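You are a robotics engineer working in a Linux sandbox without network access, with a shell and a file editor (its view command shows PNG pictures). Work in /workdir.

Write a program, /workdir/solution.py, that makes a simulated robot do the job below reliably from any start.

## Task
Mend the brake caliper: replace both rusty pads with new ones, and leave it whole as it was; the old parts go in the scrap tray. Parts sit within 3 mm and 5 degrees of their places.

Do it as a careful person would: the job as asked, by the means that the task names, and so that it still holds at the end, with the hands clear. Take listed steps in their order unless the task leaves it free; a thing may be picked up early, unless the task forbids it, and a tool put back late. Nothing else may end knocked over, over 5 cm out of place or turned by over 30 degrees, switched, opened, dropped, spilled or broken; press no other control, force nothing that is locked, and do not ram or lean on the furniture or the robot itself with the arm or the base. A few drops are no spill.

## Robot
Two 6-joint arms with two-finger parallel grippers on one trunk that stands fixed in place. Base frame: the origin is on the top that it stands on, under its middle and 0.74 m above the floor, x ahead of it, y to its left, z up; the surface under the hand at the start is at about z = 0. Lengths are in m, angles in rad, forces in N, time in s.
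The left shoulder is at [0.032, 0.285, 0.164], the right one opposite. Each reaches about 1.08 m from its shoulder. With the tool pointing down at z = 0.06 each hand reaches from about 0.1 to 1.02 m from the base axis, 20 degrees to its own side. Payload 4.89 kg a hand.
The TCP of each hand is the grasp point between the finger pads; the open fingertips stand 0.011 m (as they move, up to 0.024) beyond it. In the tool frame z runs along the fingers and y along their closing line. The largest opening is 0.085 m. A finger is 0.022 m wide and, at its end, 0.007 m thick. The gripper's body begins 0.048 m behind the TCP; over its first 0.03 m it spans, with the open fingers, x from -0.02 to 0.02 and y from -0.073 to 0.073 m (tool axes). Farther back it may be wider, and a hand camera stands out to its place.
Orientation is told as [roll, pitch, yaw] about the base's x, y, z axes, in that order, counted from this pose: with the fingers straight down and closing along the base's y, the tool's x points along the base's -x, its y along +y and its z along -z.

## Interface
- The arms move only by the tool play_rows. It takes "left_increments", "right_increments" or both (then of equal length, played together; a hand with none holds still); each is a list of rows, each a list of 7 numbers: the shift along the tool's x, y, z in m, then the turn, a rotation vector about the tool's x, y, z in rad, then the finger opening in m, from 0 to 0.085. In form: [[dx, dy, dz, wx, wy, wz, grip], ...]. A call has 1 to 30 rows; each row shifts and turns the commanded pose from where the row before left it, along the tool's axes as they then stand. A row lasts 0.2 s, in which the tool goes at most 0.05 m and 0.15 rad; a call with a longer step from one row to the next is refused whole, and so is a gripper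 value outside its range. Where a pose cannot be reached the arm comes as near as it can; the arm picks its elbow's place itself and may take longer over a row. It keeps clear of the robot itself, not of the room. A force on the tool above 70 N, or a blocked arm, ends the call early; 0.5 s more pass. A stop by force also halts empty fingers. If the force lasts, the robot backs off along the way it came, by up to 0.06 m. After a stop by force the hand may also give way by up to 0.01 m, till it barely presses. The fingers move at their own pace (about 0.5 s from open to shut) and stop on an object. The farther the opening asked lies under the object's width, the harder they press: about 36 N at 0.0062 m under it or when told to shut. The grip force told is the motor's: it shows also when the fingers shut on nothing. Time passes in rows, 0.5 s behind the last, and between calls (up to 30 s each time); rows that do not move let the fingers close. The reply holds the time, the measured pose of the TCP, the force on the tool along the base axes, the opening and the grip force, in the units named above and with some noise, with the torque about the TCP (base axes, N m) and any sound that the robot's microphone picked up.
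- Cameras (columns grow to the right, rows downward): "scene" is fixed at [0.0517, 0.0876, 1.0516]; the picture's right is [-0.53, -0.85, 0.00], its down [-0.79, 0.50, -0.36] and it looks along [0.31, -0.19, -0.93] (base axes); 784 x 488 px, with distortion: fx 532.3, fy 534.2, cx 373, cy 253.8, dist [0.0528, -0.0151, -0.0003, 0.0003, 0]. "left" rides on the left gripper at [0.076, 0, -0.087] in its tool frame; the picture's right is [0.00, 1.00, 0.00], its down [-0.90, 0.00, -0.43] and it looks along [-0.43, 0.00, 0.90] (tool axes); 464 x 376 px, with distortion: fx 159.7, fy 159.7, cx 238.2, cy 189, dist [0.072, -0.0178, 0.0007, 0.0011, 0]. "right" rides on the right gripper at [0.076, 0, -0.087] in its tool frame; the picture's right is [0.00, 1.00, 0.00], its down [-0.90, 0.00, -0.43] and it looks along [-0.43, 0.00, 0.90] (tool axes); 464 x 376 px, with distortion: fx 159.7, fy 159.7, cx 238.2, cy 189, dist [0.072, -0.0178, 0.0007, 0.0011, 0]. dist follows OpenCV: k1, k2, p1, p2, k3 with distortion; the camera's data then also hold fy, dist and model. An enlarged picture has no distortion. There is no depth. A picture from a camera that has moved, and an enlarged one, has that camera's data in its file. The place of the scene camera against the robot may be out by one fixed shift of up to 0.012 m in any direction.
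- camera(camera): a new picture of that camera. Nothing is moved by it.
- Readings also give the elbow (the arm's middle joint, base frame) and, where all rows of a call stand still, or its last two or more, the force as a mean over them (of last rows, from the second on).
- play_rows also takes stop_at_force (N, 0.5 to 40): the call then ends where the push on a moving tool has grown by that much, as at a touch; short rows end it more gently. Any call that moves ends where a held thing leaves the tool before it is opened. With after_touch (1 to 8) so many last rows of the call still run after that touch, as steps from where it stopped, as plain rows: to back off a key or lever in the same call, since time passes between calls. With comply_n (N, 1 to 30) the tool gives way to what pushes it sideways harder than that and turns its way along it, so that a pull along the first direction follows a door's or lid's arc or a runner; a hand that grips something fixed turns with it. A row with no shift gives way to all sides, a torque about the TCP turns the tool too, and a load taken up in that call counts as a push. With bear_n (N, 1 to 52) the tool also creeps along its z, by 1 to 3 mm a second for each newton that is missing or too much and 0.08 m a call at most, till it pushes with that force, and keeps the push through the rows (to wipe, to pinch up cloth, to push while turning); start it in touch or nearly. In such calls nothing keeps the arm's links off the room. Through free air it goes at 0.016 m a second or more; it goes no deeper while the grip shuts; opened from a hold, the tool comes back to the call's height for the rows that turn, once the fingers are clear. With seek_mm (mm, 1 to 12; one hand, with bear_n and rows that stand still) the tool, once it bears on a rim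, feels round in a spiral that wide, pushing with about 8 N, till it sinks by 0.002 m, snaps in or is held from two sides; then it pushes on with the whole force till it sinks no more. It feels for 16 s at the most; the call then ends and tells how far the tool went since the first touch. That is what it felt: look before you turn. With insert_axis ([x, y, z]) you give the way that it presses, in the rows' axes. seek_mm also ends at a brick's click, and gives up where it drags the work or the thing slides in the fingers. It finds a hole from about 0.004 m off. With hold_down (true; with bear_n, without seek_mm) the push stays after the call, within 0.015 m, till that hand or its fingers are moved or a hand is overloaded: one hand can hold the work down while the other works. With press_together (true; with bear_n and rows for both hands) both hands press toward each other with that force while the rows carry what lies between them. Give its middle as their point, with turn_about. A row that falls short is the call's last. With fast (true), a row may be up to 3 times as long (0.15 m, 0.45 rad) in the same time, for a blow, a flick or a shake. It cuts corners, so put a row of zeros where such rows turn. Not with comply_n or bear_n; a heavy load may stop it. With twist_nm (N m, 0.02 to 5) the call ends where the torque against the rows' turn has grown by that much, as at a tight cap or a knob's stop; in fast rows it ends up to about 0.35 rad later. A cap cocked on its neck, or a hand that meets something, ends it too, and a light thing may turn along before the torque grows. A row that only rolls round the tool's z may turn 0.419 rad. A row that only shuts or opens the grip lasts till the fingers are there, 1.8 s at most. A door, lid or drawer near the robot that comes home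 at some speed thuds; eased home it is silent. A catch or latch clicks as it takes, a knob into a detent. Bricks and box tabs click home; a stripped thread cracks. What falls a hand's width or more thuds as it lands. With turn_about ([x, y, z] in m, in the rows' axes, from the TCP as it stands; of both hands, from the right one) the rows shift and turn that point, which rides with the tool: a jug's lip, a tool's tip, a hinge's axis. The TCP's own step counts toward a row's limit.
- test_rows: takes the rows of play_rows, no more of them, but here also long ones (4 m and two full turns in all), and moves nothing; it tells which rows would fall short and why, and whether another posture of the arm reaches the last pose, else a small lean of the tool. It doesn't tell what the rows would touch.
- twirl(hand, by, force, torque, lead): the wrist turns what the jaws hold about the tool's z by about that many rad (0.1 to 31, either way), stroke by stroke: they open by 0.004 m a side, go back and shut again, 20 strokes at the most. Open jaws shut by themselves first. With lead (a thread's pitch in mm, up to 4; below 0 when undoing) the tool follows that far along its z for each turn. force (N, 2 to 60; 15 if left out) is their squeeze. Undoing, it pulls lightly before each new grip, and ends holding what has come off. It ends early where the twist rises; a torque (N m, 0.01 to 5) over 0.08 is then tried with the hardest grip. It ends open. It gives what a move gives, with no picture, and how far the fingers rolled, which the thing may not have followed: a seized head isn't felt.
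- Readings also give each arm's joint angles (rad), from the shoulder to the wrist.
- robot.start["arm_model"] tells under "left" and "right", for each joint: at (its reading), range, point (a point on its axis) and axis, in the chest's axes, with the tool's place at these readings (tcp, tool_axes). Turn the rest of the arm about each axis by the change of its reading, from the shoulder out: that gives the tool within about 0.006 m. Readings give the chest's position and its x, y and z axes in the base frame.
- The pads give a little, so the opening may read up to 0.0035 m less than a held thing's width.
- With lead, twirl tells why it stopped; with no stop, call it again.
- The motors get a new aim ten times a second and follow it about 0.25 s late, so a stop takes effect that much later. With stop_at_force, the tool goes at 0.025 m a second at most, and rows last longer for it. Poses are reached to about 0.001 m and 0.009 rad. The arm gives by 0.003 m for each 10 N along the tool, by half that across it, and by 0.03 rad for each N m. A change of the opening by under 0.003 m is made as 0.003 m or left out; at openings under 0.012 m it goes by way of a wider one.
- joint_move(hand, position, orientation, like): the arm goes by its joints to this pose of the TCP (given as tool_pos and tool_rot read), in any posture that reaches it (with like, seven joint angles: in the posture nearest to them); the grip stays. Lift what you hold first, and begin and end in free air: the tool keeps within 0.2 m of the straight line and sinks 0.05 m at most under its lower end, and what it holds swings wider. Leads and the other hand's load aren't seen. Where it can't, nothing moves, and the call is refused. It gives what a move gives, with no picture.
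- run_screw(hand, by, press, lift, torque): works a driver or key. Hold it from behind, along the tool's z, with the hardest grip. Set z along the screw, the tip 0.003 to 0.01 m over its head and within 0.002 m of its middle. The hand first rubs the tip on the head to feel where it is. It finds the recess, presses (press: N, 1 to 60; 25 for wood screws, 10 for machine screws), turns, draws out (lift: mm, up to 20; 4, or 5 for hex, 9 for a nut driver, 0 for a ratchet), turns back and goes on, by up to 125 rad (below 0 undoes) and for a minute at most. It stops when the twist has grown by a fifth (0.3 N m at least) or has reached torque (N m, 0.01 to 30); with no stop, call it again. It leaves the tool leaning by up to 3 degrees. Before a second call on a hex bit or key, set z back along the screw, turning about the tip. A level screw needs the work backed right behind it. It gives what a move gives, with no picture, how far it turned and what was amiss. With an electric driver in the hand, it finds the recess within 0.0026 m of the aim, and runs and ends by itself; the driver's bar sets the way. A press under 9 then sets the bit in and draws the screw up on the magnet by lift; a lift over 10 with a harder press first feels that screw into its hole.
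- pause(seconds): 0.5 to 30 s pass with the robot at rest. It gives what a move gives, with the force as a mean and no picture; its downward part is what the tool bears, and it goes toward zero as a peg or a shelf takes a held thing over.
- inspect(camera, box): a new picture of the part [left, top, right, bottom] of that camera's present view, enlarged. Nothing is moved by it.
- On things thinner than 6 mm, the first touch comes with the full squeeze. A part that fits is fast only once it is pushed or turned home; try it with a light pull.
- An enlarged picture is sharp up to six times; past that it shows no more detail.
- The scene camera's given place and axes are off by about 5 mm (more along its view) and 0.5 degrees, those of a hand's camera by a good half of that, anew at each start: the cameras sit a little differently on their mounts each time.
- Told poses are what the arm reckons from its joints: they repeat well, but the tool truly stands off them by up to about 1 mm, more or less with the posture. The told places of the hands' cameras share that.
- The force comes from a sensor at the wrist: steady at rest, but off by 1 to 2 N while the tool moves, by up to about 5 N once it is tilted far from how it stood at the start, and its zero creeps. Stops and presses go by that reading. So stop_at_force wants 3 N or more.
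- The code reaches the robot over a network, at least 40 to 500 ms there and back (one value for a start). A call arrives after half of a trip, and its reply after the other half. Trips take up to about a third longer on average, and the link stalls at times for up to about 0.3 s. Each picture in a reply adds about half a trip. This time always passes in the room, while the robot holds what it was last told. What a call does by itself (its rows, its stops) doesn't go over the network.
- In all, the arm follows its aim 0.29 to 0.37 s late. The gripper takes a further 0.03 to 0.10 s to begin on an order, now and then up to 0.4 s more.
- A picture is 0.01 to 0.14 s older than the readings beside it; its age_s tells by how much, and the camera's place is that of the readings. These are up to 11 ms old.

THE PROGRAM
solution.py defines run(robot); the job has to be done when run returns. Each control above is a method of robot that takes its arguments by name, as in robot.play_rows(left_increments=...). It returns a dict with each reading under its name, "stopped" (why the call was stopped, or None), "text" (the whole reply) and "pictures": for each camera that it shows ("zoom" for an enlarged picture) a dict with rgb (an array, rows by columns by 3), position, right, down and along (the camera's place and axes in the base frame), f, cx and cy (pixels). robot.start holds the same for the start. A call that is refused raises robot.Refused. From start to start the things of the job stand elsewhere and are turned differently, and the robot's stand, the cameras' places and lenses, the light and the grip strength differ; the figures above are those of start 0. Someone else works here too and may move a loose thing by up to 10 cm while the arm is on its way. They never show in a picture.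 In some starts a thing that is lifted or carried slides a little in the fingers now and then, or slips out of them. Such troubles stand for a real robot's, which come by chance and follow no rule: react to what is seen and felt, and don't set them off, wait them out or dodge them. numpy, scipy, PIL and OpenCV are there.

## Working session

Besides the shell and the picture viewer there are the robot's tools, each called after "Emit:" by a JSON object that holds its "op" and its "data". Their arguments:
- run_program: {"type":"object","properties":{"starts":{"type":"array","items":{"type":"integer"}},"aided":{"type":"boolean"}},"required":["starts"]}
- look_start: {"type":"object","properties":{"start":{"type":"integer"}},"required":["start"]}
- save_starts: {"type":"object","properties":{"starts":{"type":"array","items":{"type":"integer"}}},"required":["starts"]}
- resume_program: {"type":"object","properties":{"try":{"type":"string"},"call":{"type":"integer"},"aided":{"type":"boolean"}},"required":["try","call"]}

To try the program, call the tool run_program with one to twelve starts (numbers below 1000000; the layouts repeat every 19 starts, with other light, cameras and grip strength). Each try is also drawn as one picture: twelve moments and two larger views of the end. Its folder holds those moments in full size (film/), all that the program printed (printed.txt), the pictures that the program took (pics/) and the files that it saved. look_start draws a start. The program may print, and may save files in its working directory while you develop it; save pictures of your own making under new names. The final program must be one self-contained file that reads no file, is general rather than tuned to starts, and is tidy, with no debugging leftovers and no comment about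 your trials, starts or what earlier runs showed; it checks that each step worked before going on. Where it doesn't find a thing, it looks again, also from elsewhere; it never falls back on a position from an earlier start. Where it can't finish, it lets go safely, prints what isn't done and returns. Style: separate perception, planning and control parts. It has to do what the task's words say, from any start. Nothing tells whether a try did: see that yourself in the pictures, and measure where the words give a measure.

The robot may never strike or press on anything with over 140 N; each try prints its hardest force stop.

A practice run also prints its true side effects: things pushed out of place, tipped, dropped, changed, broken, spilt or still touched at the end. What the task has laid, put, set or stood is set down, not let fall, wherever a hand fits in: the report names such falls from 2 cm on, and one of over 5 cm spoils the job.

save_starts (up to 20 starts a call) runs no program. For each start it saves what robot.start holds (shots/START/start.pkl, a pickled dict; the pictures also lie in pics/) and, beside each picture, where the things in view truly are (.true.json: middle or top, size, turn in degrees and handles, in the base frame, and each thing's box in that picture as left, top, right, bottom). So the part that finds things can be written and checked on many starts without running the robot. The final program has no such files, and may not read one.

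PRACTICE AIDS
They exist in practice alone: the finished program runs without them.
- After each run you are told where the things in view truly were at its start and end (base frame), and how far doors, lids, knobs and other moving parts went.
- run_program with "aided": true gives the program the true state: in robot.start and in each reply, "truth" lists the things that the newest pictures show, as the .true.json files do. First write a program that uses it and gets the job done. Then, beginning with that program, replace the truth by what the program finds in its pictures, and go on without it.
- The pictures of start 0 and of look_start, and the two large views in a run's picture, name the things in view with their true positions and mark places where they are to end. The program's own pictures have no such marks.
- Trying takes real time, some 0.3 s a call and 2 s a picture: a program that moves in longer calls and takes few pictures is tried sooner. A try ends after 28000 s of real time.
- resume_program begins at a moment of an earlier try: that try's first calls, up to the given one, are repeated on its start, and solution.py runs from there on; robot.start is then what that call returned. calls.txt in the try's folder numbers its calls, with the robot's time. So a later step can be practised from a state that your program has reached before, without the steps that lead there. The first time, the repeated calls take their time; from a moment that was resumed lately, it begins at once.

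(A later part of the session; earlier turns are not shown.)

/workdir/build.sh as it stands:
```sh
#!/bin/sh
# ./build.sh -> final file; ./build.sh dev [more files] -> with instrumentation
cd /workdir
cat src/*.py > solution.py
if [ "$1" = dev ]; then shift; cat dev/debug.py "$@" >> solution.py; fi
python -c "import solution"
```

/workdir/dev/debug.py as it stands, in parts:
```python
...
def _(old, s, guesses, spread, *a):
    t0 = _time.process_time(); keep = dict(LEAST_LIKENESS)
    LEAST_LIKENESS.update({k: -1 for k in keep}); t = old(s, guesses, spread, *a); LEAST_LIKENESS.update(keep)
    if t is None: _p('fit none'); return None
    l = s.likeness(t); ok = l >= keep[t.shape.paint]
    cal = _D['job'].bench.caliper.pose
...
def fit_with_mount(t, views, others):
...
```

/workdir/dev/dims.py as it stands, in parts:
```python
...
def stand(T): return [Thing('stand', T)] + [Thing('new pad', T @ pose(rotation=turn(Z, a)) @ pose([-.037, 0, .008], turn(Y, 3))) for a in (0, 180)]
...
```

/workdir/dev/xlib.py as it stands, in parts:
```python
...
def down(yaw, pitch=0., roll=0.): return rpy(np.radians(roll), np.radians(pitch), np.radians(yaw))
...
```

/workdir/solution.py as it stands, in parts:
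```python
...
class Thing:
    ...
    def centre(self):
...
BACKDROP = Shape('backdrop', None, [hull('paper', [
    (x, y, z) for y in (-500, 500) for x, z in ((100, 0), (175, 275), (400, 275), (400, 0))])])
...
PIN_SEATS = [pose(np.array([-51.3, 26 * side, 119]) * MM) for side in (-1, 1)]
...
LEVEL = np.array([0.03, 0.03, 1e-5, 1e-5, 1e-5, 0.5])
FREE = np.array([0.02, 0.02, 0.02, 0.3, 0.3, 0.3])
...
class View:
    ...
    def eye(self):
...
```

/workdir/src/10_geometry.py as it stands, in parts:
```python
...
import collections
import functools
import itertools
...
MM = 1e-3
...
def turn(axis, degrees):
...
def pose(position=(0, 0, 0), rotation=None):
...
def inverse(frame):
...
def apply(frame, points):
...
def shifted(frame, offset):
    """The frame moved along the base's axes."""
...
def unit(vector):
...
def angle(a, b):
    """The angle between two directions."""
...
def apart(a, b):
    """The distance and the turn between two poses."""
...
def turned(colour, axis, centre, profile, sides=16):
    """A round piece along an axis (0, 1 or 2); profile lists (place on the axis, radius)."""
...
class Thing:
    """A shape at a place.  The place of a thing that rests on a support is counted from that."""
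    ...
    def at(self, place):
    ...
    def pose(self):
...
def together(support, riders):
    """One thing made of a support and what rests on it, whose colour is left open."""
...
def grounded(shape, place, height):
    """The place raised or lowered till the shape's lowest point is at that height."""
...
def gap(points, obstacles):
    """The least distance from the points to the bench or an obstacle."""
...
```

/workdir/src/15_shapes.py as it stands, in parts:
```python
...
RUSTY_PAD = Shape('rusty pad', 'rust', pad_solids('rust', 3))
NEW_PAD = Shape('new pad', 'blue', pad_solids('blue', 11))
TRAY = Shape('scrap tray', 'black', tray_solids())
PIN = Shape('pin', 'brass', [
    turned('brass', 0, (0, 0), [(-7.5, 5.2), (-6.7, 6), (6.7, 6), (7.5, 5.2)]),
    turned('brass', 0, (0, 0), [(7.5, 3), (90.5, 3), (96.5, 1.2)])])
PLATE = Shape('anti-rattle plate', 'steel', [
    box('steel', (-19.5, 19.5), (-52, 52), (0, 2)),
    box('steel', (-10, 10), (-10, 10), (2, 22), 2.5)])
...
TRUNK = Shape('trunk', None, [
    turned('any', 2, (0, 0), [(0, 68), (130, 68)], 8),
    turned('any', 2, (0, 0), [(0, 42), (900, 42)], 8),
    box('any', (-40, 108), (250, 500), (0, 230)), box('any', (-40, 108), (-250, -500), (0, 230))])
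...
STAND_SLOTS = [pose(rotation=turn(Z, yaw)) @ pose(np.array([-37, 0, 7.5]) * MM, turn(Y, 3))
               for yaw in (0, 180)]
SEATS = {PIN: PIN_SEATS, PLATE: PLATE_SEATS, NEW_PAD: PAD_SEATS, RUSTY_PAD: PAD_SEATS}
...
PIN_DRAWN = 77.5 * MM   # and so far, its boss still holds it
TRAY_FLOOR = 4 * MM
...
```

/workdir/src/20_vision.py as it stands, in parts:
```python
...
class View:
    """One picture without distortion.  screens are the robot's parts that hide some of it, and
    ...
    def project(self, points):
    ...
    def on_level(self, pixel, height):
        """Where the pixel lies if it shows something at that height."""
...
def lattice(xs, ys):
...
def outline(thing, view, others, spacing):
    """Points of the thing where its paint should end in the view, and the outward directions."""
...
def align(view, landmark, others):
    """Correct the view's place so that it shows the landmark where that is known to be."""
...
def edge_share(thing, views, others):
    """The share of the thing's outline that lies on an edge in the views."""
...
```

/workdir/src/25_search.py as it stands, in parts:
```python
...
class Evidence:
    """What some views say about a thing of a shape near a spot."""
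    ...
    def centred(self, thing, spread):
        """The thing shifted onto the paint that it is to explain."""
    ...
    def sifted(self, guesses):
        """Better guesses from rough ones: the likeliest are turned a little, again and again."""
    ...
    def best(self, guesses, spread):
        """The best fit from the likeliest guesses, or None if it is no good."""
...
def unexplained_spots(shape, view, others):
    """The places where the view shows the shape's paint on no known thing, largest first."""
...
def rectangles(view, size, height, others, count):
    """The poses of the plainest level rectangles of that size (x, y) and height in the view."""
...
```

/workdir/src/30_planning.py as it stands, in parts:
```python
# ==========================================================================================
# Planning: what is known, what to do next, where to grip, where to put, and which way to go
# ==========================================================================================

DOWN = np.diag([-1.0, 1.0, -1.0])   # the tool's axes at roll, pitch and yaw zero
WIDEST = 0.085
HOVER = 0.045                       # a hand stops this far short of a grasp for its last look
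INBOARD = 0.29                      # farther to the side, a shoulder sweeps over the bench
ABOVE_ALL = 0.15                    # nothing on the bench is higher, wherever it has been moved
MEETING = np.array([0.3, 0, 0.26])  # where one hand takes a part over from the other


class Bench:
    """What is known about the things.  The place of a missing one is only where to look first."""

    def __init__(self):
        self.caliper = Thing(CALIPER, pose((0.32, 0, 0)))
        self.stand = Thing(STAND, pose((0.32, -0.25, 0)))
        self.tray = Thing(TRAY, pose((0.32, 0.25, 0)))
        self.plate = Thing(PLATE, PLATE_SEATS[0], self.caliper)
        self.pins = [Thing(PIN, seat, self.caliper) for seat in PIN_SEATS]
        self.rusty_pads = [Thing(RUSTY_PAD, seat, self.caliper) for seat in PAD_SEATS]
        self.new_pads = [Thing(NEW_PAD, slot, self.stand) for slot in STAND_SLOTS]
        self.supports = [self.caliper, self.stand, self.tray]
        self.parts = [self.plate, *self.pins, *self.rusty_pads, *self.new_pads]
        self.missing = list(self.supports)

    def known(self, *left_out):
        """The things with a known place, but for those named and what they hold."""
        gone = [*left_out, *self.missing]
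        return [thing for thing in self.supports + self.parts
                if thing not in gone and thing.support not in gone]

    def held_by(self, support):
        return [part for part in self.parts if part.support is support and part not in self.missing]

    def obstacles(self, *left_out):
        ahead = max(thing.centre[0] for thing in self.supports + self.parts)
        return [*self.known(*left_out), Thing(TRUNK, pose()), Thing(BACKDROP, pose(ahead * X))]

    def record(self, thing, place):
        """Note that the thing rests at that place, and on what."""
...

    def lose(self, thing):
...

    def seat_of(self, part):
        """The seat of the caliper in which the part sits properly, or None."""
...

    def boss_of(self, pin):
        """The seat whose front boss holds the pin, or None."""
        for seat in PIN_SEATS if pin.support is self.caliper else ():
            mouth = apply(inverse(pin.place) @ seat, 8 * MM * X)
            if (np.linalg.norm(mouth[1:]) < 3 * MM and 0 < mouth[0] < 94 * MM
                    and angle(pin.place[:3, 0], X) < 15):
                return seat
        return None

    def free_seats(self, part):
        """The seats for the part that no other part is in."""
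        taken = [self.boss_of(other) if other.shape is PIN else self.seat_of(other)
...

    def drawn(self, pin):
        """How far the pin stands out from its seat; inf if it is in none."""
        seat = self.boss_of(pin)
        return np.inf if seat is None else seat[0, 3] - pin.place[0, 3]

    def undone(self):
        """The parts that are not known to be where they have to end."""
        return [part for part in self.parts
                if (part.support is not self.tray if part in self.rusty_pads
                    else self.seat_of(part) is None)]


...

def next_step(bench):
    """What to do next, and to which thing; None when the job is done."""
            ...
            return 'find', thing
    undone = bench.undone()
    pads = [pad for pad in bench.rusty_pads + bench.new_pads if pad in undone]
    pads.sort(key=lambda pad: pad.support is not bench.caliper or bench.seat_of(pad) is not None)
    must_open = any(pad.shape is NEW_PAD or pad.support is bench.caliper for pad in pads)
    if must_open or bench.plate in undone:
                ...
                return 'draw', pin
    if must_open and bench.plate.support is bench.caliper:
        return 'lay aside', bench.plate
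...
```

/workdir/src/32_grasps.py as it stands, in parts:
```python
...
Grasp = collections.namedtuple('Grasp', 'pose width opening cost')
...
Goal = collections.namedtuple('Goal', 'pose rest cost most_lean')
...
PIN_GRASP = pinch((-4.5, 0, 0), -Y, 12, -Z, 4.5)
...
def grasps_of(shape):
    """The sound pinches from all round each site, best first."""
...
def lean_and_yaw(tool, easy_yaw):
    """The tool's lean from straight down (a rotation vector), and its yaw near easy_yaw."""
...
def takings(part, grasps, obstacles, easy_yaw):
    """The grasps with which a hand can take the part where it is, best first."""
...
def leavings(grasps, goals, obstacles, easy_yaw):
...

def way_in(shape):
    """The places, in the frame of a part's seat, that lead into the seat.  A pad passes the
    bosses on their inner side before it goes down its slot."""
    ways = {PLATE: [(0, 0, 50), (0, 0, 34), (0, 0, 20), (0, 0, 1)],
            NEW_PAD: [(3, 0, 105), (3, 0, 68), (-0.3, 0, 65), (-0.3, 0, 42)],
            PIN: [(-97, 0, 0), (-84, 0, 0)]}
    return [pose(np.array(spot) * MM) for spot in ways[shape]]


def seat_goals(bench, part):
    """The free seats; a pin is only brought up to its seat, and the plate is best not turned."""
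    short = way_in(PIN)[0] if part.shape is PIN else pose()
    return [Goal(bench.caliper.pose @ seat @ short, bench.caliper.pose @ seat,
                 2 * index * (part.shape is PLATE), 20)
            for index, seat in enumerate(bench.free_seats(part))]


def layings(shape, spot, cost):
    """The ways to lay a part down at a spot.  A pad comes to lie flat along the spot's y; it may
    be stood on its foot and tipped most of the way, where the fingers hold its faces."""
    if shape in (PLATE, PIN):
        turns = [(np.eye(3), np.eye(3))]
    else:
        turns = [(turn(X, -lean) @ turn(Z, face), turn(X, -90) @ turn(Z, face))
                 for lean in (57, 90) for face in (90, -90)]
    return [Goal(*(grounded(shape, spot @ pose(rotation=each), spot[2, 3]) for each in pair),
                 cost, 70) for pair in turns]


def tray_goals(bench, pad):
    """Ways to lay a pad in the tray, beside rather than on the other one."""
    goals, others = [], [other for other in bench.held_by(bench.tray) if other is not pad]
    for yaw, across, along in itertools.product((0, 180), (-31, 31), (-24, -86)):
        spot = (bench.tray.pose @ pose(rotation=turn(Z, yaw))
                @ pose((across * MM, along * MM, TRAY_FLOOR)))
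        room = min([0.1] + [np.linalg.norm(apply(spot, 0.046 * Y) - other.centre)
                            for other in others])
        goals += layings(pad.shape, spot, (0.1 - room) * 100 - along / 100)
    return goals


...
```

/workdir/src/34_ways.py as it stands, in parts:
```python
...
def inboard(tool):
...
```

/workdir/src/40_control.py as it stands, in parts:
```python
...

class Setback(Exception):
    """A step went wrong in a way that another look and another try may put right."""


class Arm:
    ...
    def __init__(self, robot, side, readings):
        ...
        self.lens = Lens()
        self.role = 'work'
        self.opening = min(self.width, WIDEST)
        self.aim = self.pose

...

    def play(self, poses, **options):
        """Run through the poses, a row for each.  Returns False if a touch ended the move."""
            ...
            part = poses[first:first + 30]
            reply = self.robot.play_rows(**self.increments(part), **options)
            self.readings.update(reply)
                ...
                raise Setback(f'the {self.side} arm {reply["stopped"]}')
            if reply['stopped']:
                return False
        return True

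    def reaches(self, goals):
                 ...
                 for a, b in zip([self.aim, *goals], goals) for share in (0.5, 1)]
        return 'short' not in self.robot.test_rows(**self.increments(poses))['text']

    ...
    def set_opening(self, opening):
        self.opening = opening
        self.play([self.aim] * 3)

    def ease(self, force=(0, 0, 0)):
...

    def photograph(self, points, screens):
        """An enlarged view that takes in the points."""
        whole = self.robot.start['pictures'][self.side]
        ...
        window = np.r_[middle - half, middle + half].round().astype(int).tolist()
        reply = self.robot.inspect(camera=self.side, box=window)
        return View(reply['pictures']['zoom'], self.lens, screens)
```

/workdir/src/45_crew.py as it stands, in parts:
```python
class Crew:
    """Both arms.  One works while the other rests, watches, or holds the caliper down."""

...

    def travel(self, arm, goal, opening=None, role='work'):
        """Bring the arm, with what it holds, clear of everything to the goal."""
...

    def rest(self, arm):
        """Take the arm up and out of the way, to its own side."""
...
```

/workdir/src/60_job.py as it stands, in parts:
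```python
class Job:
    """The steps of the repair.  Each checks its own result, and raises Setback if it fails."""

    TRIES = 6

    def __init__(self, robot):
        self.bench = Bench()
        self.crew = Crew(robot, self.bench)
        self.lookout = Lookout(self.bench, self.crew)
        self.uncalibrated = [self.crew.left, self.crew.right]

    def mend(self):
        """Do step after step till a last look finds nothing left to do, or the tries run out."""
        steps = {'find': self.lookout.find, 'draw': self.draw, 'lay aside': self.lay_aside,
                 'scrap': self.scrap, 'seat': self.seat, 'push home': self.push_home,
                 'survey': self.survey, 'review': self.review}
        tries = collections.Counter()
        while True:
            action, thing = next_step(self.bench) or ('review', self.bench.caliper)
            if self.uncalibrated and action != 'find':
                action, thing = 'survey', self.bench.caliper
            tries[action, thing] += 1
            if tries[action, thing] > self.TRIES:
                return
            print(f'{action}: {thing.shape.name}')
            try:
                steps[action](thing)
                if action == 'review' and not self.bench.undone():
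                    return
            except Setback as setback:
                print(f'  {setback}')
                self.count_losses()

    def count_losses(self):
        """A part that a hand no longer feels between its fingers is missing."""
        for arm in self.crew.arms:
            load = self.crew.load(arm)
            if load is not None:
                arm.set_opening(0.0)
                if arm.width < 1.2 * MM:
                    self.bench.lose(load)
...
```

```bash
cd /workdir && python - <<'E'
def sub(f, a, b, n=1):
    s=open(f).read(); assert a in s, (f,a); open(f,'w').write(s.replace(a,b,n))
f='src/32_grasps.py'
s=open(f).read()
s=s[:s.index('def way_in')]+'''def way_in(shape):
    """The places, in the frame of a part's seat, that lead up to the seat.  A pad passes the
    bosses on their inner side before it goes down its slot."""
    ways = {PLATE: [(0, 0, 50), (0, 0, 34), (0, 0, 14)],
            NEW_PAD: [(3, 0, 105), (3, 0, 68), (-0.3, 0, 65), (-0.3, 0, 42)],
            PIN: [(-97, 0, 0)]}
    return [pose(np.array(spot) * MM) for spot in ways[shape]]


def seat_goals(bench, part):
    """The free seats; a pin is only brought up to its seat, and the plate is best not turned."""
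    short = way_in(PIN)[0] if part.shape is PIN else pose()
    return [Goal(bench.caliper.pose @ seat @ short, bench.caliper.pose @ seat,
                 2 * index * (part.shape is PLATE), 20)
            for index, seat in enumerate(bench.free_seats(part))]


def layings(shape, spot, cost):
    """The ways to lay a part down with its middle at a spot.  A pad comes to lie flat; held by
    its faces, it is stood on its foot and tipped most of the way."""
    turns = [(np.eye(3), np.eye(3))]
    if shape in (RUSTY_PAD, NEW_PAD):
        turns = [(turn(Y, side * lean), turn(Y, side * 90)) for lean in (57, 90) for side in (1, -1)]
    for yaw, (held, lying) in itertools.product(range(0, 360, 90), turns):
        foot = spot @ pose(rotation=turn(Z, yaw)) @ pose(-lying @ shape.middle)
        yield Goal(*(grounded(shape, foot @ pose(rotation=each), spot[2, 3])
                     for each in (held, lying)), cost, 70)


def tray_goals(bench, pad):
    """Ways to lay a pad in the tray, clear of its walls and beside rather than on the other."""
    goals, others = [], [other for other in bench.held_by(bench.tray) if other is not pad]
    for x, y in itertools.product((-0.031, 0, 0.031), (-0.042, 0.042)):
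        spot = bench.tray.pose @ pose((x, y, TRAY_FLOOR))
        room = min([0.1] + [np.linalg.norm(spot[:3, 3] - other.centre) for other in others])
        goals += layings(pad.shape, spot, (0.1 - room) * 100)
    return [goal for goal in goals if inset(pad.at(goal.rest), bench.tray) > 0.014]


def bench_goals(bench, part):
    """Ways to lay a part on a free piece of the bench near the caliper."""
    caliper, obstacles = bench.caliper.pose, bench.obstacles(part)
    spots = lattice(np.arange(0.12, caliper[0, 3] + 0.04, 0.02), np.arange(-INBOARD, 0.2, 0.02))
    spots = np.c_[spots.reshape(-1, 2), np.zeros(spots[..., 0].size)]
    room = np.min([thing.distance(spots + height * Z) for thing in obstacles
                   for height in (0.005, 0.119)], axis=0)
    costs = 10 * np.linalg.norm(spots - caliper[:3, 3], axis=1) + 80 * np.maximum(0.09 - room, 0)
    goals = [goal for index in costs.argsort()[:6]
             for goal in layings(part.shape, pose(spots[index], caliper[:3, :3]), costs[index])]
    return [goal for goal in goals if all(
        thing.distance(apply(goal.rest, part.shape.skin)).min() > 0.008 for thing in obstacles)]


'''
open(f,'w').write(s)

f='src/30_planning.py'
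sub(f,'''    def undone(self):
        """The parts that are not known to be where they have to end."""
        return [part for part in self.parts
                if (part.support is not self.tray if part in self.rusty_pads
                    else self.seat_of(part) is None)]
''','''    def is_done(self, part):
        """Whether the part is known to be where it has to end."""
        if part in self.rusty_pads:
            return part.support is self.tray and part.foot < 0.02 and inset(part, self.tray) > 0
        return self.seat_of(part) is not None

    def undone(self):
        return [part for part in self.parts if not self.is_done(part)]
''')
sub(f,'''def next_step(bench):''','''def inset(thing, support):
    """How far, seen from above, the thing keeps within the support's outline."""
    points = apply(inverse(support.pose) @ thing.pose, thing.shape.points)
    return np.min(support.shape.points[:, :2].max(0) - np.abs(points[:, :2]))


def next_step(bench):''')
sub(f,"if must_open and bench.plate.support is bench.caliper:","if must_open and bench.plate.support is not None:")
sub(f,'''    undone = bench.undone()
    pads =''','''    undone = sorted(bench.undone(), key=lambda part: not bench.in_hand(part))
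    pads =''')
sub(f,"    pads = [pad for pad in bench.rusty_pads + bench.new_pads if pad in undone]\n    pads.sort(key=lambda pad: pad.support is not bench.caliper or bench.seat_of(pad) is not None)\n",
"    pads = [part for part in undone if part.shape in (RUSTY_PAD, NEW_PAD)]\n")
sub(f,"    undone = sorted(bench.undone(), key=lambda part: not bench.in_hand(part))\n",
"""    undone = bench.undone()
    undone.sort(key=lambda part: part.shape is not NEW_PAD or part.support is not bench.caliper)
    undone.sort(key=lambda part: not bench.in_hand(part))
""")
sub(f,'''    def obstacles(self''','''    def in_hand(self, thing):
        return thing.support is not None and thing.support not in self.supports

    def obstacles(self''')

f='src/40_control.py'
sub(f,'''        self.role = 'work'
''','''        self.role = 'work'
        self.gripping = False
''')
sub(f,'''    def play(self, poses, **options):''','''    def call(self, control, **arguments):
        try:
            return getattr(self.robot, control)(**arguments)
        except self.robot.Refused as refusal:
            raise Setback(f'the robot refused: {refusal}') from refusal

    def play(self, poses, **options):''')
sub(f,"reply = self.robot.play_rows(**self.increments(part), **options)","reply = self.call('play_rows', **self.increments(part), **options)")
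sub(f,'''            if reply['stopped']:
                return False
''','''            if self.gripping and self.width < EMPTY:
                raise Setback(f'the {self.side} hand has lost what it held')
            if reply['stopped']:
                return False
''')
sub(f,"self.robot.test_rows(**self.increments(poses))","self.call('test_rows', **self.increments(poses))")
sub(f,"self.robot.inspect(camera=self.side, box=window)","self.call('inspect', camera=self.side, box=window)")
sub(f,"def photograph(self, points, screens):","def photograph(self, points):")
sub(f,'"""An enlarged view that takes in the points."""','"""An enlarged picture that takes in the points."""')
sub(f,'''        reply = self.call('inspect', camera=self.side, box=window)
        return View(reply['pictures']['zoom'], self.lens, screens)''','''        return self.call('inspect', camera=self.side, box=window)['pictures']['zoom']''')
sub(f,'''        self.opening = opening
        self.play([self.aim] * 3)
''','''        self.opening, self.gripping = opening, False
        self.play([self.aim] * 3)
        self.gripping = opening == 0 and self.width > EMPTY
''')
sub(f,'class Setback','EMPTY = 0.9 * MM   # fingers that shut this far hold nothing\n\n\nclass Setback')

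f='src/45_crew.py'
s=open(f).read()
a=s.index('    def travel'); b=s.index('    def rest(')
s=s[:a]+'''    def make_way(self, arm, goal):
        """Send the other arm to rest, unless it has a part to play and isn't in the way."""
        other = self.other(arm)
        trespass = other.sign * (goal[1, 3] - self.bench.caliper.pose[1, 3]) > 0.11
        if other.role == 'work' or (trespass and other.role != 'offer'):
            self.rest(other)

    def travel(self, arm, goal, opening=None, role='work'):
        """Bring the arm, with what it holds, clear of everything to the goal."""
        if role in ('work', 'hold'):
            self.make_way(arm, goal)
        if arm.role == 'hold':
            arm.slide(shifted(arm.aim, 0.045 * Z))
            arm.aim = arm.pose
        arm.role, load = 'work', self.load(arm)
        if opening is not None and load is None:
            arm.opening = opening
        skin = hand(max(arm.width, arm.opening)).shape.skin
        if load is not None:
            held = apply(load.place, load.shape.skin)
            skin = np.vstack([skin, held, held + 0.012 * Z])
        distance, degrees = apart(arm.aim, goal)
        descent = max(ABOVE_ALL - apply(goal, skin)[:, 2].min(), 0) * (distance > 0.1)
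        if distance > 3 * MM or degrees > 1:
            obstacles = self.bench.obstacles(arm) + [self.other(arm).hand]
            corners = route(skin, arm.aim, shifted(goal, descent * Z), obstacles, arm.easy_yaw)
            if corners is None:
                raise Setback(f'there is no clear way for the {arm.side} arm')
            arm.fly(corners)
        if descent and not arm.slide(goal, 5 * MM, touch=7):
            arm.slide(shifted(goal, descent * Z))
            self.bench.doubt()
            raise Setback(f'the {arm.side} hand met something on its way down')
        arm.role = role

'''+s[b:]
s=s.replace("One works while the other rests, watches, or holds the caliper down.","One works while the other rests, watches, holds the caliper or offers a part.")
open(f,'w').write(s)
sub('src/30_planning.py','''    def seat_of(self''','''    def doubt(self):
        """Something is where nothing should be, so all the large things are looked for anew."""
        for support in self.supports:
            self.lose(support)

    def seat_of(self''')

open('src/50_lookout.py','w').write('''# ==========================================================================================
# The job: looking for the things, and the steps of the repair
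# ==========================================================================================

OVERVIEW_HEIGHT = 0.45


def ball(centre, radius):
    return centre + radius * np.vstack([np.eye(3), -np.eye(3)])


def pin_place(head, axis):
    """The place of a pin with its head there, pointing along the axis, and with its y level."""
    side = unit(np.cross(Z, axis))
    return pose(head, np.c_[unit(axis), side, np.cross(unit(axis), side)])


def strayings(part):
    """The part at places where it may have got unnoticed: a pin slips and droops, others sink."""
    if part.shape is not PIN:
        return [part.at(shifted(part.pose, slip * MM * Z)) for slip in range(-24, 25, 3)]
    tip = pose(0.09 * X)
    return [part.at(part.pose @ tip @ pose(slip * MM * X, turn(Y, droop)) @ inverse(tip))
            for slip in range(-20, 21, 4) for droop in range(-12, 4, 3)]


def landings(part, bench):
    """The part at places where it may have come down without tumbling."""
    places = [shifted(part.pose, -fall * Z) for fall in np.arange(0, part.foot + 0.005, 0.005)]
    outward = -X if part.shape is PIN else Z
    places += [bench.caliper.pose @ seat @ pose(out * MM * outward)
               for seat in SEATS[part.shape] for out in range(0, 90, 5)]
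    return [part.at(place) for place in places + [bench.stand.pose @ slot for slot in STAND_SLOTS]]


def attitudes(shape):
    """Rotations that cover the ways in which a part may lie."""
    if shape is PIN:
        return [turn(Z, yaw) @ turn(Y, tip) for yaw in range(0, 360, 5)
                for tip in (-60, -30, -10, 2, 15, 35, 60)]
    tips = (0, 115, 180) if shape is PLATE else (-90, 0, 90)
    at_rest = [turn(Z, yaw) @ turn(Y, tip) for yaw in range(0, 360, 10) for tip in tips]
    return at_rest + list(Rotation.random(400, random_state=0).as_matrix())


class Lookout:
    """Keeps what is known about the bench up to date, with the cameras on the hands."""

    def __init__(self, bench, crew):
        self.bench, self.crew = bench, crew

    def view(self, arm, points):
        screens = [each.hand for each in self.crew.arms] + [Thing(TRUNK, pose())]
        strays = [part.shape.paint for part in self.bench.parts if part in self.bench.missing]
        return View(arm.photograph(points), arm.lens, screens, strays)

    def view_from(self, arm, tool, points):
        self.crew.travel(arm, tool)
        return self.view(arm, points)

    def whole(self, thing):
        return together(thing, self.bench.held_by(thing))

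    def calibrate(self, arm):
        """Learn how the arm's camera sits on its mount, from views all round the caliper."""
        caliper, sign = self.bench.caliper, arm.sign
        self.inspect(caliper, arm)
        top = apply(caliper.pose, 0.1 * Z)
        tools = [shifted(viewpoint(top, 0.22, 0), 0.08 * side * Y) for side in (-sign, sign)]
        tools += [viewpoint(top, 0.3, -70 * sign, 30), viewpoint(top, 0.2, -160 * sign)]
        views = [self.view_from(arm, tool, ball(top, 0.08)) for tool in tools]
        others = self.bench.known(caliper)
        found = fit_with_mount(self.whole(caliper), views, others)
        if min(edge_share(found, [view], others) for view in views) < 0.45:
            arm.lens.mount = np.zeros(6)
            raise Setback('the views of the caliper do not agree')
        self.bench.record(caliper, found.pose)

    # ----- things whose place is roughly known -----

    def inspect(self, thing, arm):
        """Go and check the thing from above."""
        yaw = lean_and_yaw(arm.aim, arm.easy_yaw)[3]
        self.check(thing, arm, inboard(viewpoint(thing.centre, 0.2 + thing.shape.radius, yaw)))

    def check(self, thing, arm, tool, landmark=None):
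        """Look from the tool pose, and correct the places of the thing and of what it rests on,
        or of a landmark.  A part is seen a second time: by the other hand if that is at the
        caliper, else from a step aside."""
        bench, helper = self.bench, self.crew.other(arm)
        if not bench.in_hand(thing):
            landmark = thing if thing in bench.supports else thing.support
        helped = landmark is bench.caliper and (
            helper.role == 'watch' or (helper.role == 'hold' and thing.support is arm))
        tools = [tool] if helped or thing is landmark else [sidestep(tool), tool]
        if tool is arm.aim:
            tools.reverse()
        points = np.vstack([apply(guess.pose, guess.shape.points) for guess in strayings(thing)])
        if landmark is not None:
            body = landmark.shape.points
            points = np.vstack([points, apply(landmark.pose, body[body[:, 2] > 0.02])])
        views = [self.view_from(arm, each, points) for each in tools]
        if landmark is not None:
            self.follow_support(landmark, views)
        if thing is landmark:
            return
        if helped:
            views.append(self.view(helper, points))
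            align(views[-1], self.whole(landmark), bench.known(landmark))
        self.follow_part(thing, views)

    def follow_support(self, support, views):
        whole = self.whole(support)
        evidence = Evidence(whole.shape, views, self.bench.known(support), support.centre, 0)
        self.note(support, evidence.best([whole], LEVEL))

    def follow_part(self, part, views):
        """A slight change in the tilt of a part at rest is put down to the pictures."""
        evidence = Evidence(part.shape, views, self.bench.known(part), part.centre, 0.02)
        found = evidence.best(strayings(part), FREE)
        if self.bench.in_hand(part):
            found = found or self.pinpoint(part, views, part.centre)
        elif found and part.shape is not PIN and angle(found.pose[2, :3], part.pose[2, :3]) < 2.5:
            untilted = part.at(shifted(part.pose, found.centre - part.centre))
            found = evidence.best([untilted], UNTILTED) or found
        self.note(part, found)

    def note(self, thing, found):
        """Move the thing to where it was found; if it wasn't, it is missing."""
        bench = self.bench
        if found is None:
            if not bench.in_hand(thing):
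                bench.lose(thing)
            raise Setback(f'the {thing.shape.name} is not where it was expected')
        place = found.pose
        if thing.shape is PIN:
            place = pin_place(place[:3, 3], place[:3, 0])
        if bench.in_hand(thing):
            thing.place = inverse(thing.support.pose) @ place
            return
        bench.record(thing, place)
        if thing.shape is PIN and bench.boss_of(thing) is not None:
            tip = apply(bench.boss_of(thing), (0.093 - bench.drawn(thing)) * X)
            thing.place = pin_place(thing.place[:3, 3], tip - thing.place[:3, 3])

    # ----- things that are missing -----

    def find(self, thing):
        """Search the bench for a thing, beginning where it was last known to be."""
        recognise = self.recognise_part if thing in self.bench.parts else self.recognise_support
        for station in stations(thing.centre):
            arm = self.crew.left if station[1] > 0.12 else self.crew.right
            self.crew.rest(self.crew.other(arm))
            tool = inboard(viewpoint(station, OVERVIEW_HEIGHT, 0))
            found = recognise(thing, arm, self.view_from(arm, tool, ball(station, 0.17)))
            if found is not None:
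                self.note(thing, found)
                return
        raise Setback(f'the {thing.shape.name} is nowhere to be seen')

    def recognise_support(self, support, arm, overview):
        whole, others = self.whole(support), self.bench.known(support)
        if support.shape is TRAY:
            rims = rectangles(overview, (0.168, 0.208), 0.028, others, 3)
            guesses = [whole.at(grounded(TRAY, rim, 0)) for rim in rims]
            return Evidence(TRAY, [overview], others, None, 0).best(guesses, LEVEL)
        for spot in unexplained_spots(support.shape, overview, others)[:4]:
            spot = overview.on_level(overview.project(spot), 1.5 * support.shape.middle[2])
            view = self.view(arm, ball(spot, support.shape.radius + 0.02))
            evidence = Evidence(whole.shape, [view], others, spot, 0.02)
            guesses = [evidence.centred(whole.at(pose(spot * (1, 1, 0), turn(Z, yaw))), LEVEL)
                       for yaw in range(-90, 90, 5)]
            found = evidence.best(guesses, LEVEL)
            if found is not None:
                return found
        return None

    def recognise_part(self, part, arm, overview):
        spots = [spot for spot in unexplained_spots(part.shape, overview, self.bench.known(part))
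                 if 0.03 < spot[0] < self.bench.far_end() + 0.15]
        for spot in sorted(spots, key=lambda spot: np.linalg.norm((spot - part.centre)[:2]))[:3]:
            above = viewpoint(np.maximum(spot, (0.2, -1, 0)), OVERVIEW_HEIGHT - 0.06 - spot[2], 0)
            views = [self.view_from(arm, inboard(shifted(above, offset)),
                                    ball(spot, part.shape.radius + 0.03))
                     for offset in (0.15 * Y, 0.1 * X, -0.15 * Y)]
            found = self.pinpoint(part, views, spot)
            if found is not None:
                return found
        return None

    def pinpoint(self, part, views, spot):
        """The part as the views show it near the spot, lying in any way; or None."""
        shape = part.shape
        evidence = Evidence(shape, views, self.bench.known(part), spot, 0.04)
        guesses = [part.at(pose(spot - rotation @ shape.middle, rotation))
                   for rotation in attitudes(shape)]
        return evidence.best(evidence.sifted(guesses) + landings(part, self.bench), FREE)


''')

open('src/55_handler.py','w').write('''class Handler:
    """Takes parts up, passes them from hand to hand, and leaves them again."""

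    def __init__(self, bench, crew, lookout):
        self.bench, self.crew, self.lookout = bench, crew, lookout
        self.failures = collections.Counter()

    def fetch(self, part, goals, arms):
        """Get the part into one of the arms' hands, the first if it can, so that it can go to
        one of the goals.  Returns the arm and that goal."""
        for _ in range(4):
            plan = next(self.direct_plans(part, goals, arms), None)
            if plan is not None:
                arm, grasp, goal = plan
                self.take(arm, part, grasp)
                return arm, goal
            plan = next(self.relay_plans(part, goals, arms[0]), None)
            if plan is None:
                break
            self.hand_over(part, *plan)
        if not self.bench.in_hand(part):
            self.bench.lose(part)
        raise Setback(f'no hand can take the {part.shape.name} to its place')

    def holds(self, arm, part):
        """The grasps with which the arm has the part or could take it, best first."""
        if part.support is arm:
            return [Grasp(inverse(part.place), arm.width, min(arm.width + 0.012, WIDEST), 0)]
        if self.bench.in_hand(part):
            return []
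        self.crew.make_way(arm, part.pose)
        grasps = [grasp._replace(cost=grasp.cost + 2 * self.failures[part, grasp.pose.tobytes()])
                  for grasp in grasps_of(part.shape)]
        return takings(part, grasps, self.bench.obstacles(part), arm.easy_yaw)

    def direct_plans(self, part, goals, arms):
        for arm in arms:
            pairs = leavings(self.holds(arm, part), goals, self.bench.obstacles(part), arm.easy_yaw)
            for grasp, goal in itertools.islice(pairs, 8):
                if arm.reaches([part.pose @ grasp.pose, goal.pose @ grasp.pose]):
                    yield arm, grasp, goal

    def relay_plans(self, part, goals, last_arm):
        pairs = leavings(grasps_of(part.shape), goals, self.bench.obstacles(part),
                         last_arm.easy_yaw)
        lasts = [grasp for grasp, _ in itertools.islice(pairs, 4)]
        for giver in (self.crew.other(last_arm), last_arm):
            pairs = relays(part.shape, self.holds(giver, part)[:12], lasts)
            for first, second in itertools.islice(pairs, 8):
                grasps = (first, second) if giver is self.crew.left else (second, first)
                offer = meeting_place(part.shape, *grasps) @ first.pose
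                if giver.reaches([part.pose @ first.pose, offer]):
                    yield giver, first, offer, second

    def hand_over(self, part, giver, first, offer, second):
        taker = self.crew.other(giver)
        self.crew.rest(taker)
        self.take(giver, part, first)
        self.crew.travel(giver, offer, role='offer')
        try:
            self.grip(taker, part, second)
            giver.set_opening(first.opening)
            giver.slide(giver.aim @ pose(-HOVER * Z))
        finally:
            giver.role = 'work'
        self.crew.rest(giver)

    def take(self, arm, part, grasp):
        if part.support is not arm:
            self.grip(arm, part, grasp)
            self.lift(arm, part, grasp)

    def grip(self, arm, part, grasp):
        """Come to the part, look at it once more, and shut the fingers on it."""
        hover = pose(-HOVER * Z)
        arm.opening = grasp.opening
        self.lookout.check(part, arm, part.pose @ grasp.pose @ hover)
        goal = part.pose @ grasp.pose
        arm.slide(goal @ hover)
        if arm.slide(goal @ pose(-5 * MM * Z), touch=5):
            arm.settle(goal @ pose(-5 * MM * Z))
            arm.slide(goal, MM, touch=4)
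        if apart(arm.pose, goal)[0] < 3 * MM:
            arm.set_opening(0.0)
            if arm.gripping and abs(arm.width - grasp.width) < 3.5 * MM:
                part.place, part.support = inverse(grasp.pose), arm
                return
            arm.set_opening(grasp.opening)
        arm.slide(goal @ hover)
        self.failures[part, grasp.pose.tobytes()] += 1
        raise Setback(f'the fingers did not get hold of the {part.shape.name}')

    def lift(self, arm, part, grasp):
        """Raise the part straight up till it is clear of what it stood in."""
        skin, others = apply(part.pose, part.shape.skin), self.bench.known(arm)
        rise = next((rise for rise in np.arange(0.02, ABOVE_ALL, 0.01)
                     if gap(skin + rise * Z, others) > 0.012), ABOVE_ALL)
        start = arm.aim
        if not arm.slide(shifted(start, rise * Z), touch=12):
            arm.slide(start, touch=20)
            self.let_go(arm, part, part.pose)
            self.failures[part, grasp.pose.tobytes()] += 1
            raise Setback(f'the {part.shape.name} is caught')

    def set_down(self, arm, part, goal):
        """Carry the part to the goal, lower it till it touches, and leave it there."""
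        tool = goal.pose @ inverse(part.place)
        self.crew.travel(arm, shifted(tool, 0.035 * Z))
        if arm.slide(shifted(tool, -0.012 * Z), 1.5 * MM, touch=4):
            arm.slide(shifted(tool, 0.035 * Z))
            raise Setback(f'nothing was felt under the {part.shape.name}')
        arm.ease()
        self.let_go(arm, part, goal.rest)

    def let_go(self, arm, part, rest):
        """Open the fingers and draw them away; the part is taken to come to rest as told."""
        self.bench.record(part, rest)
        arm.set_opening(min(arm.width + 0.012, WIDEST))
        back = -arm.aim[:3, 2]
        if abs(arm.aim[2, 1]) > 0.5:   # the part lies on the lower finger, so that must not rise
            arm.slide(shifted(arm.aim, 0.036 * unit(back * (1, 1, 0))), 2 * MM, touch=6)
            back = Z
        arm.slide(shifted(arm.aim, HOVER * back), 6 * MM)


''')

open('src/60_job.py','w').write('''class Job:
    """The steps of the repair.  Each checks its own result, and raises Setback if it fails."""

    TRIES = 6

    def __init__(self, robot):
        self.bench = Bench()
        self.crew = Crew(robot, self.bench)
        self.lookout = Lookout(self.bench, self.crew)
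        self.handler = Handler(self.bench, self.crew, self.lookout)
        self.uncalibrated = [self.crew.left, self.crew.right]

    def mend(self):
        """Do step after step till a last look finds nothing left to do; False if tries run out."""
        steps = {'find': self.lookout.find, 'survey': self.survey, 'draw': self.draw,
                 'lay aside': self.lay_aside, 'scrap': self.scrap, 'seat': self.seat,
                 'push home': self.push_home, 'review': self.review}
        tries = collections.Counter()
        while True:
            action, thing = next_step(self.bench) or ('review', self.bench.caliper)
            if self.uncalibrated and action != 'find':
                action, thing = 'survey', self.bench.caliper
            tries[action, thing] += 1
            if tries[action, thing] > self.TRIES:
                return False
            print(f'{action}: {thing.shape.name}')
            if self.attempt(steps[action], thing) and action == 'review':
                if not self.bench.undone():
                    return True

    def attempt(self, step, subject):
        """Do the step.  After a setback, a part that the fingers no longer feel is missing."""
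        try:
            step(subject)
            return True
        except Setback as setback:
            print(f'  {setback}')
        for arm in self.crew.arms:
            load = self.crew.load(arm)
            if load is not None:
                with contextlib.suppress(Setback):
                    arm.set_opening(0.0)
                if arm.width < EMPTY:
                    self.bench.lose(load)
        return False

    def finish(self):
        """Lay down what a hand still holds, and take both hands clear."""
        for part in self.bench.parts * 2:
            if self.bench.in_hand(part):
                self.attempt(self.lay_aside, part)
        for arm in self.crew.arms * 2:
            self.attempt(self.crew.rest, arm)

    def survey(self, _):
        while self.uncalibrated:
            self.lookout.calibrate(self.uncalibrated[0])
            self.uncalibrated.pop(0)

    def review(self, _):
        """Look once more at every part."""
        for pad in self.bench.rusty_pads:
            self.lookout.inspect(pad, self.crew.left)
        self.look_over_caliper()

    def look_over_caliper(self):
        bench, crew = self.bench, self.crew
        crew.post_watch(crew.left)
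        self.lookout.inspect(bench.caliper, crew.right)
        for part in bench.held_by(bench.caliper):
            self.lookout.check(part, crew.right, crew.right.aim)

    # ----- the plate and the pads -----

    def lay_aside(self, part):
        """Put the part on the bench."""
        crew = self.crew
        crew.rest(crew.left)
        arm, goal = self.handler.fetch(part, bench_goals(self.bench, part), [crew.right, crew.left])
        self.handler.set_down(arm, part, goal)
        self.lookout.check(part, arm, arm.aim)

    def scrap(self, pad):
        """Lay the pad in the tray, as that stands when the hand has got there."""
        arm, _ = self.handler.fetch(pad, tray_goals(self.bench, pad), self.crew.arms)
        self.lookout.inspect(self.bench.tray, arm)
        arm, goal = self.handler.fetch(pad, tray_goals(self.bench, pad), self.crew.arms)
        self.handler.set_down(arm, pad, goal)
        self.lookout.inspect(pad, arm)

    def present(self, part, arms):
        """Bring the part before a free seat, and see how it lies in the fingers.  Returns the arm
        and the seat's pose."""
        caliper = self.bench.caliper
        before = caliper.pose
        arm, goal = self.handler.fetch(part, seat_goals(self.bench, part), arms)
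        seat, first = inverse(before) @ goal.rest, way_in(part.shape)[0]
        self.crew.travel(arm, caliper.pose @ seat @ first @ inverse(part.place))
        if part.shape is not PIN:
            self.crew.post_watch(self.crew.other(arm))
        self.lookout.check(part, arm, arm.aim, caliper)
        arm.settle(caliper.pose @ seat @ first @ inverse(part.place))
        return arm, caliper.pose @ seat

    def seat(self, part):
        """Put a new pad or the plate into the caliper."""
        crew = self.crew
        if part.support is not crew.left:
            crew.post_watch(crew.left)
        arm, seat = self.present(part, [crew.right, crew.left])
        start, offset = arm.aim, np.zeros(3)
        for place in way_in(part.shape)[1:]:
            offset = self.feel_way(arm, seat @ place @ inverse(part.place), offset)
            if offset is None:
                arm.slide(shifted(arm.aim, (start - arm.aim)[2, 3] * Z))
                raise Setback(f'the {part.shape.name} does not go in')
        arm.slide(shifted(arm.aim, (seat - part.pose)[2, 3] * Z - 0.01 * Z), 1.5 * MM, touch=7)
        arm.ease()
        self.handler.let_go(arm, part, seat)
        self.lookout.check(part, arm, arm.aim)

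    def feel_way(self, arm, tool, offset):
        """Go down to the tool pose; where the part lands on something, try a little to the side.
        Returns the offset with which it got there, or None."""
        sides = [(0, 0), (1, 0), (-1, 0), (0, 1.6), (0, -1.6), (2, 0), (-2, 0), (0, 3), (0, -3)]
        for side in sides:
            trial = offset + self.bench.caliper.pose[:3, :2] @ side * MM
            goal = shifted(tool, trial)
            if any(side):
                height = arm.pose[2, 3] - goal[2, 3] + 3 * MM
                arm.slide(shifted(arm.aim, 3 * MM * Z))
                arm.settle(shifted(goal, height * Z))
            if arm.slide(goal, 1.5 * MM, touch=5):
                return trial
        return None

    # ----- the pins -----

    def draw(self, pin):
        """Pull the pin back till it is clear of the pads, and leave it in its boss."""
        arm, seat = self.take_pin(pin)
        self.drive(arm, pin, seat, PIN_DRAWN)
        self.leave_pin(arm, pin)

    def push_home(self, pin):
        """Push the pin through the pads till its head stops against the boss."""
        arm, seat = self.take_pin(pin)
        start = arm.aim
        short = self.drive(arm, pin, seat, 0.0)
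        if short > PIN_DRAWN + 3 * MM:
            arm.slide(start)
            raise Setback('the pin does not go into its boss')
        if short < 3 * MM:
            arm.slide(shifted(arm.aim, 8 * MM * seat[:3, 0]), MM, touch=7)
        self.leave_pin(arm, pin)
        if not self.bench.is_done(pin):
            self.look_over_caliper()

    def take_pin(self, pin):
        """Hold the caliper, and the pin in line with a hole.  Returns the arm and the seat."""
        self.crew.hold_caliper()
        arm, boss = self.crew.right, self.bench.boss_of(pin)
        if boss is None:
            arm, seat = self.present(pin, [arm])
            if self.crew.left.role != 'hold':
                raise Setback('the left hand had to leave the caliper')
            return arm, seat
        self.handler.grip(arm, pin, PIN_GRASP)
        seat = self.bench.caliper.pose @ boss
        level = seat @ pose((inverse(seat) @ pin.pose)[0, 3] * X)
        arm.slide(level @ inverse(pin.place), 2 * MM)
        return arm, seat

    def drive(self, arm, pin, seat, stand_out):
        """Slide the held pin along its hole till it stands out so far; returns what is lacking."""
        def lack():
            return -stand_out - (inverse(seat) @ pin.pose)[0, 3]

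        for touch in (26, 14, 10):
            if abs(lack()) < MM or not arm.slide(shifted(arm.aim, lack() * seat[:3, 0]), 3 * MM, touch):
                break
        return lack()

    def leave_pin(self, arm, pin):
        arm.ease()
        self.handler.let_go(arm, pin, pin.pose)
        self.lookout.check(pin, arm, arm.aim)


def run(robot):
    job = Job(robot)
    mended = job.mend()
    job.finish()
    for part in job.bench.undone():
        print(f'Not done: a {part.shape.name} is not in its place.')
    print('The caliper is mended.' if mended else 'The job could not be finished and checked.')
''')
sub('src/10_geometry.py','import functools','import contextlib\nimport functools')
f='dev/debug.py'
sub(f,'''    t0 = _time.process_time(); keep = dict(LEAST_LIKENESS)
    LEAST_LIKENESS.update({k: -1 for k in keep}); t = old(s, guesses, spread, *a); LEAST_LIKENESS.update(keep)
''','''    global LEAST_LIKENESS
    t0 = _time.process_time(); keep = LEAST_LIKENESS
    LEAST_LIKENESS = -1; t = old(s, guesses, spread, *a); LEAST_LIKENESS = keep
''')
sub(f,"ok = l >= keep[t.shape.paint]","ok = l >= keep")
E
./build.sh dev && python /tmp/t.py | cut -c1-150 | sed -n 5,9p
```

```text
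anti-rattle plate 18 direct w20 at[-0.   0.  28.1] z[ 0.  0. -1.] c0.4 [ 120. -170.    0.] [ 0. -0.  0.  0.] 0.8s
anti-rattle plate 25 direct w20 at[-0.   0.  28.1] z[ 0.  0. -1.] c0.4 [280. -60. 112.] [ 0. -0.  0.  0.] 0.4s
anti-rattle plate 11 relay ('w20 at[-18.6   0.   14.5] z[1. 0. 0.] c2.6', 'w2 at[ -0.  -62.7   1. ] z[0. 1. 0.] c5.2') 0.6s
anti-rattle plate 7 relay ('w39 at[  0.  -42.   -8.9] z[0. 0. 1.] c3.2', 'w39 at[ 0.  51.9  1. ] z[ 0. -1.  0.] c3.0') 0.5s
rusty pad 28 direct w5 at[ 0.   0.  89.7] z[ 0. -0. -1.] c0.2 [234.  107.    6.7] [-57.  -0.   0.   0.] 0.8s
```

```bash
cd /workdir && cat > dev/ed.py <<'E'
def sub(f, a, b, n=1):
    f='/workdir/'+f; s=open(f).read(); assert a in s, (f,a); open(f,'w').write(s.replace(a,b,n))
def cut(f, a, b, new):
    """replace from marker a up to (not including) marker b (None = end of file)"""
    f='/workdir/'+f; s=open(f).read(); i=s.index(a); j=len(s) if b is None else s.index(b,i); open(f,'w').write(s[:i]+new+s[j:])
E
PYTHONPATH=dev python - <<'E'
from ed import *
f='src/30_planning.py'
cut(f,'    def obstacles(self','    def record(','''    def far_end(self):
        return max(thing.centre[0] for thing in self.supports + self.parts if not self.in_hand(thing))

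    def obstacles(self, *left_out):
        backdrop = Thing(BACKDROP, pose(self.far_end() * X))
        return [*self.known(*left_out), Thing(TRUNK, pose()), backdrop]

''')
cut(f,'    def boss_of(','    def free_seats','''    def boss_of(self, pin):
        """The seat whose front boss holds the pin, or None."""
        for seat in PIN_SEATS:
            hole = inverse(pin.pose) @ self.caliper.pose @ seat
            mouth = apply(hole, 8 * MM * X)
            if (np.linalg.norm(mouth[1:]) < 3 * MM and 0 < mouth[0] < 92 * MM
                    and angle(hole[:3, 0], X) < 15):
                return seat
        return None

''')
sub(f,"seat[0, 3] - pin.place[0, 3]","-(inverse(self.caliper.pose @ seat) @ pin.pose)[0, 3]")
f='src/60_job.py'
cut(f,'    def attempt','    def finish','''    def attempt(self, step, subject):
        """Do the step; returns whether it went without a setback."""
        try:
            step(subject)
            return True
        except Setback as setback:
            print(f'  {setback}')
        for part in filter(self.bench.in_hand, self.bench.parts):
            with contextlib.suppress(Setback):
                self.handler.take_stock(part.support, part)
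        return False

''')
sub('src/55_handler.py','''    def let_go(self''','''    def take_stock(self, arm, part):
        """A part that the fingers no longer feel is missing; a pin in its boss is left there."""
        arm.set_opening(0.0)
        if not arm.gripping:
            self.bench.lose(part)
        elif part.shape is PIN and self.bench.boss_of(part) is not None:
            self.let_go(arm, part, part.pose)

    def let_go(self''')
sub('src/55_handler.py','''        arm.ease()
        self.let_go(arm, part, goal.rest)''','''        self.let_go(arm, part, goal.rest)''')
sub('src/55_handler.py','''        self.bench.record(part, rest)
''','''        arm.ease()
        self.bench.record(part, part.pose if rest is None else rest)
''')
sub('src/55_handler.py','def let_go(self, arm, part, rest):\n        """Open the fingers and draw them away; the part is taken to come to rest as told."""','def let_go(self, arm, part, rest=None):\n        """Open the fingers and draw them away.  The part stays, or comes to rest as told."""')
sub('src/55_handler.py','self.let_go(arm, part, part.pose)','self.let_go(arm, part)',5)
sub(f,'''        arm.ease()
        self.handler.let_go(arm, part, seat)''','''        self.handler.let_go(arm, part, seat)''')
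sub(f,'''        arm.ease()
        self.handler.let_go(arm, pin, pin.pose)''','''        self.handler.let_go(arm, pin)''')
E
./build.sh dev; cp solution.py bak/s014.py
```

```text
(no output)
```

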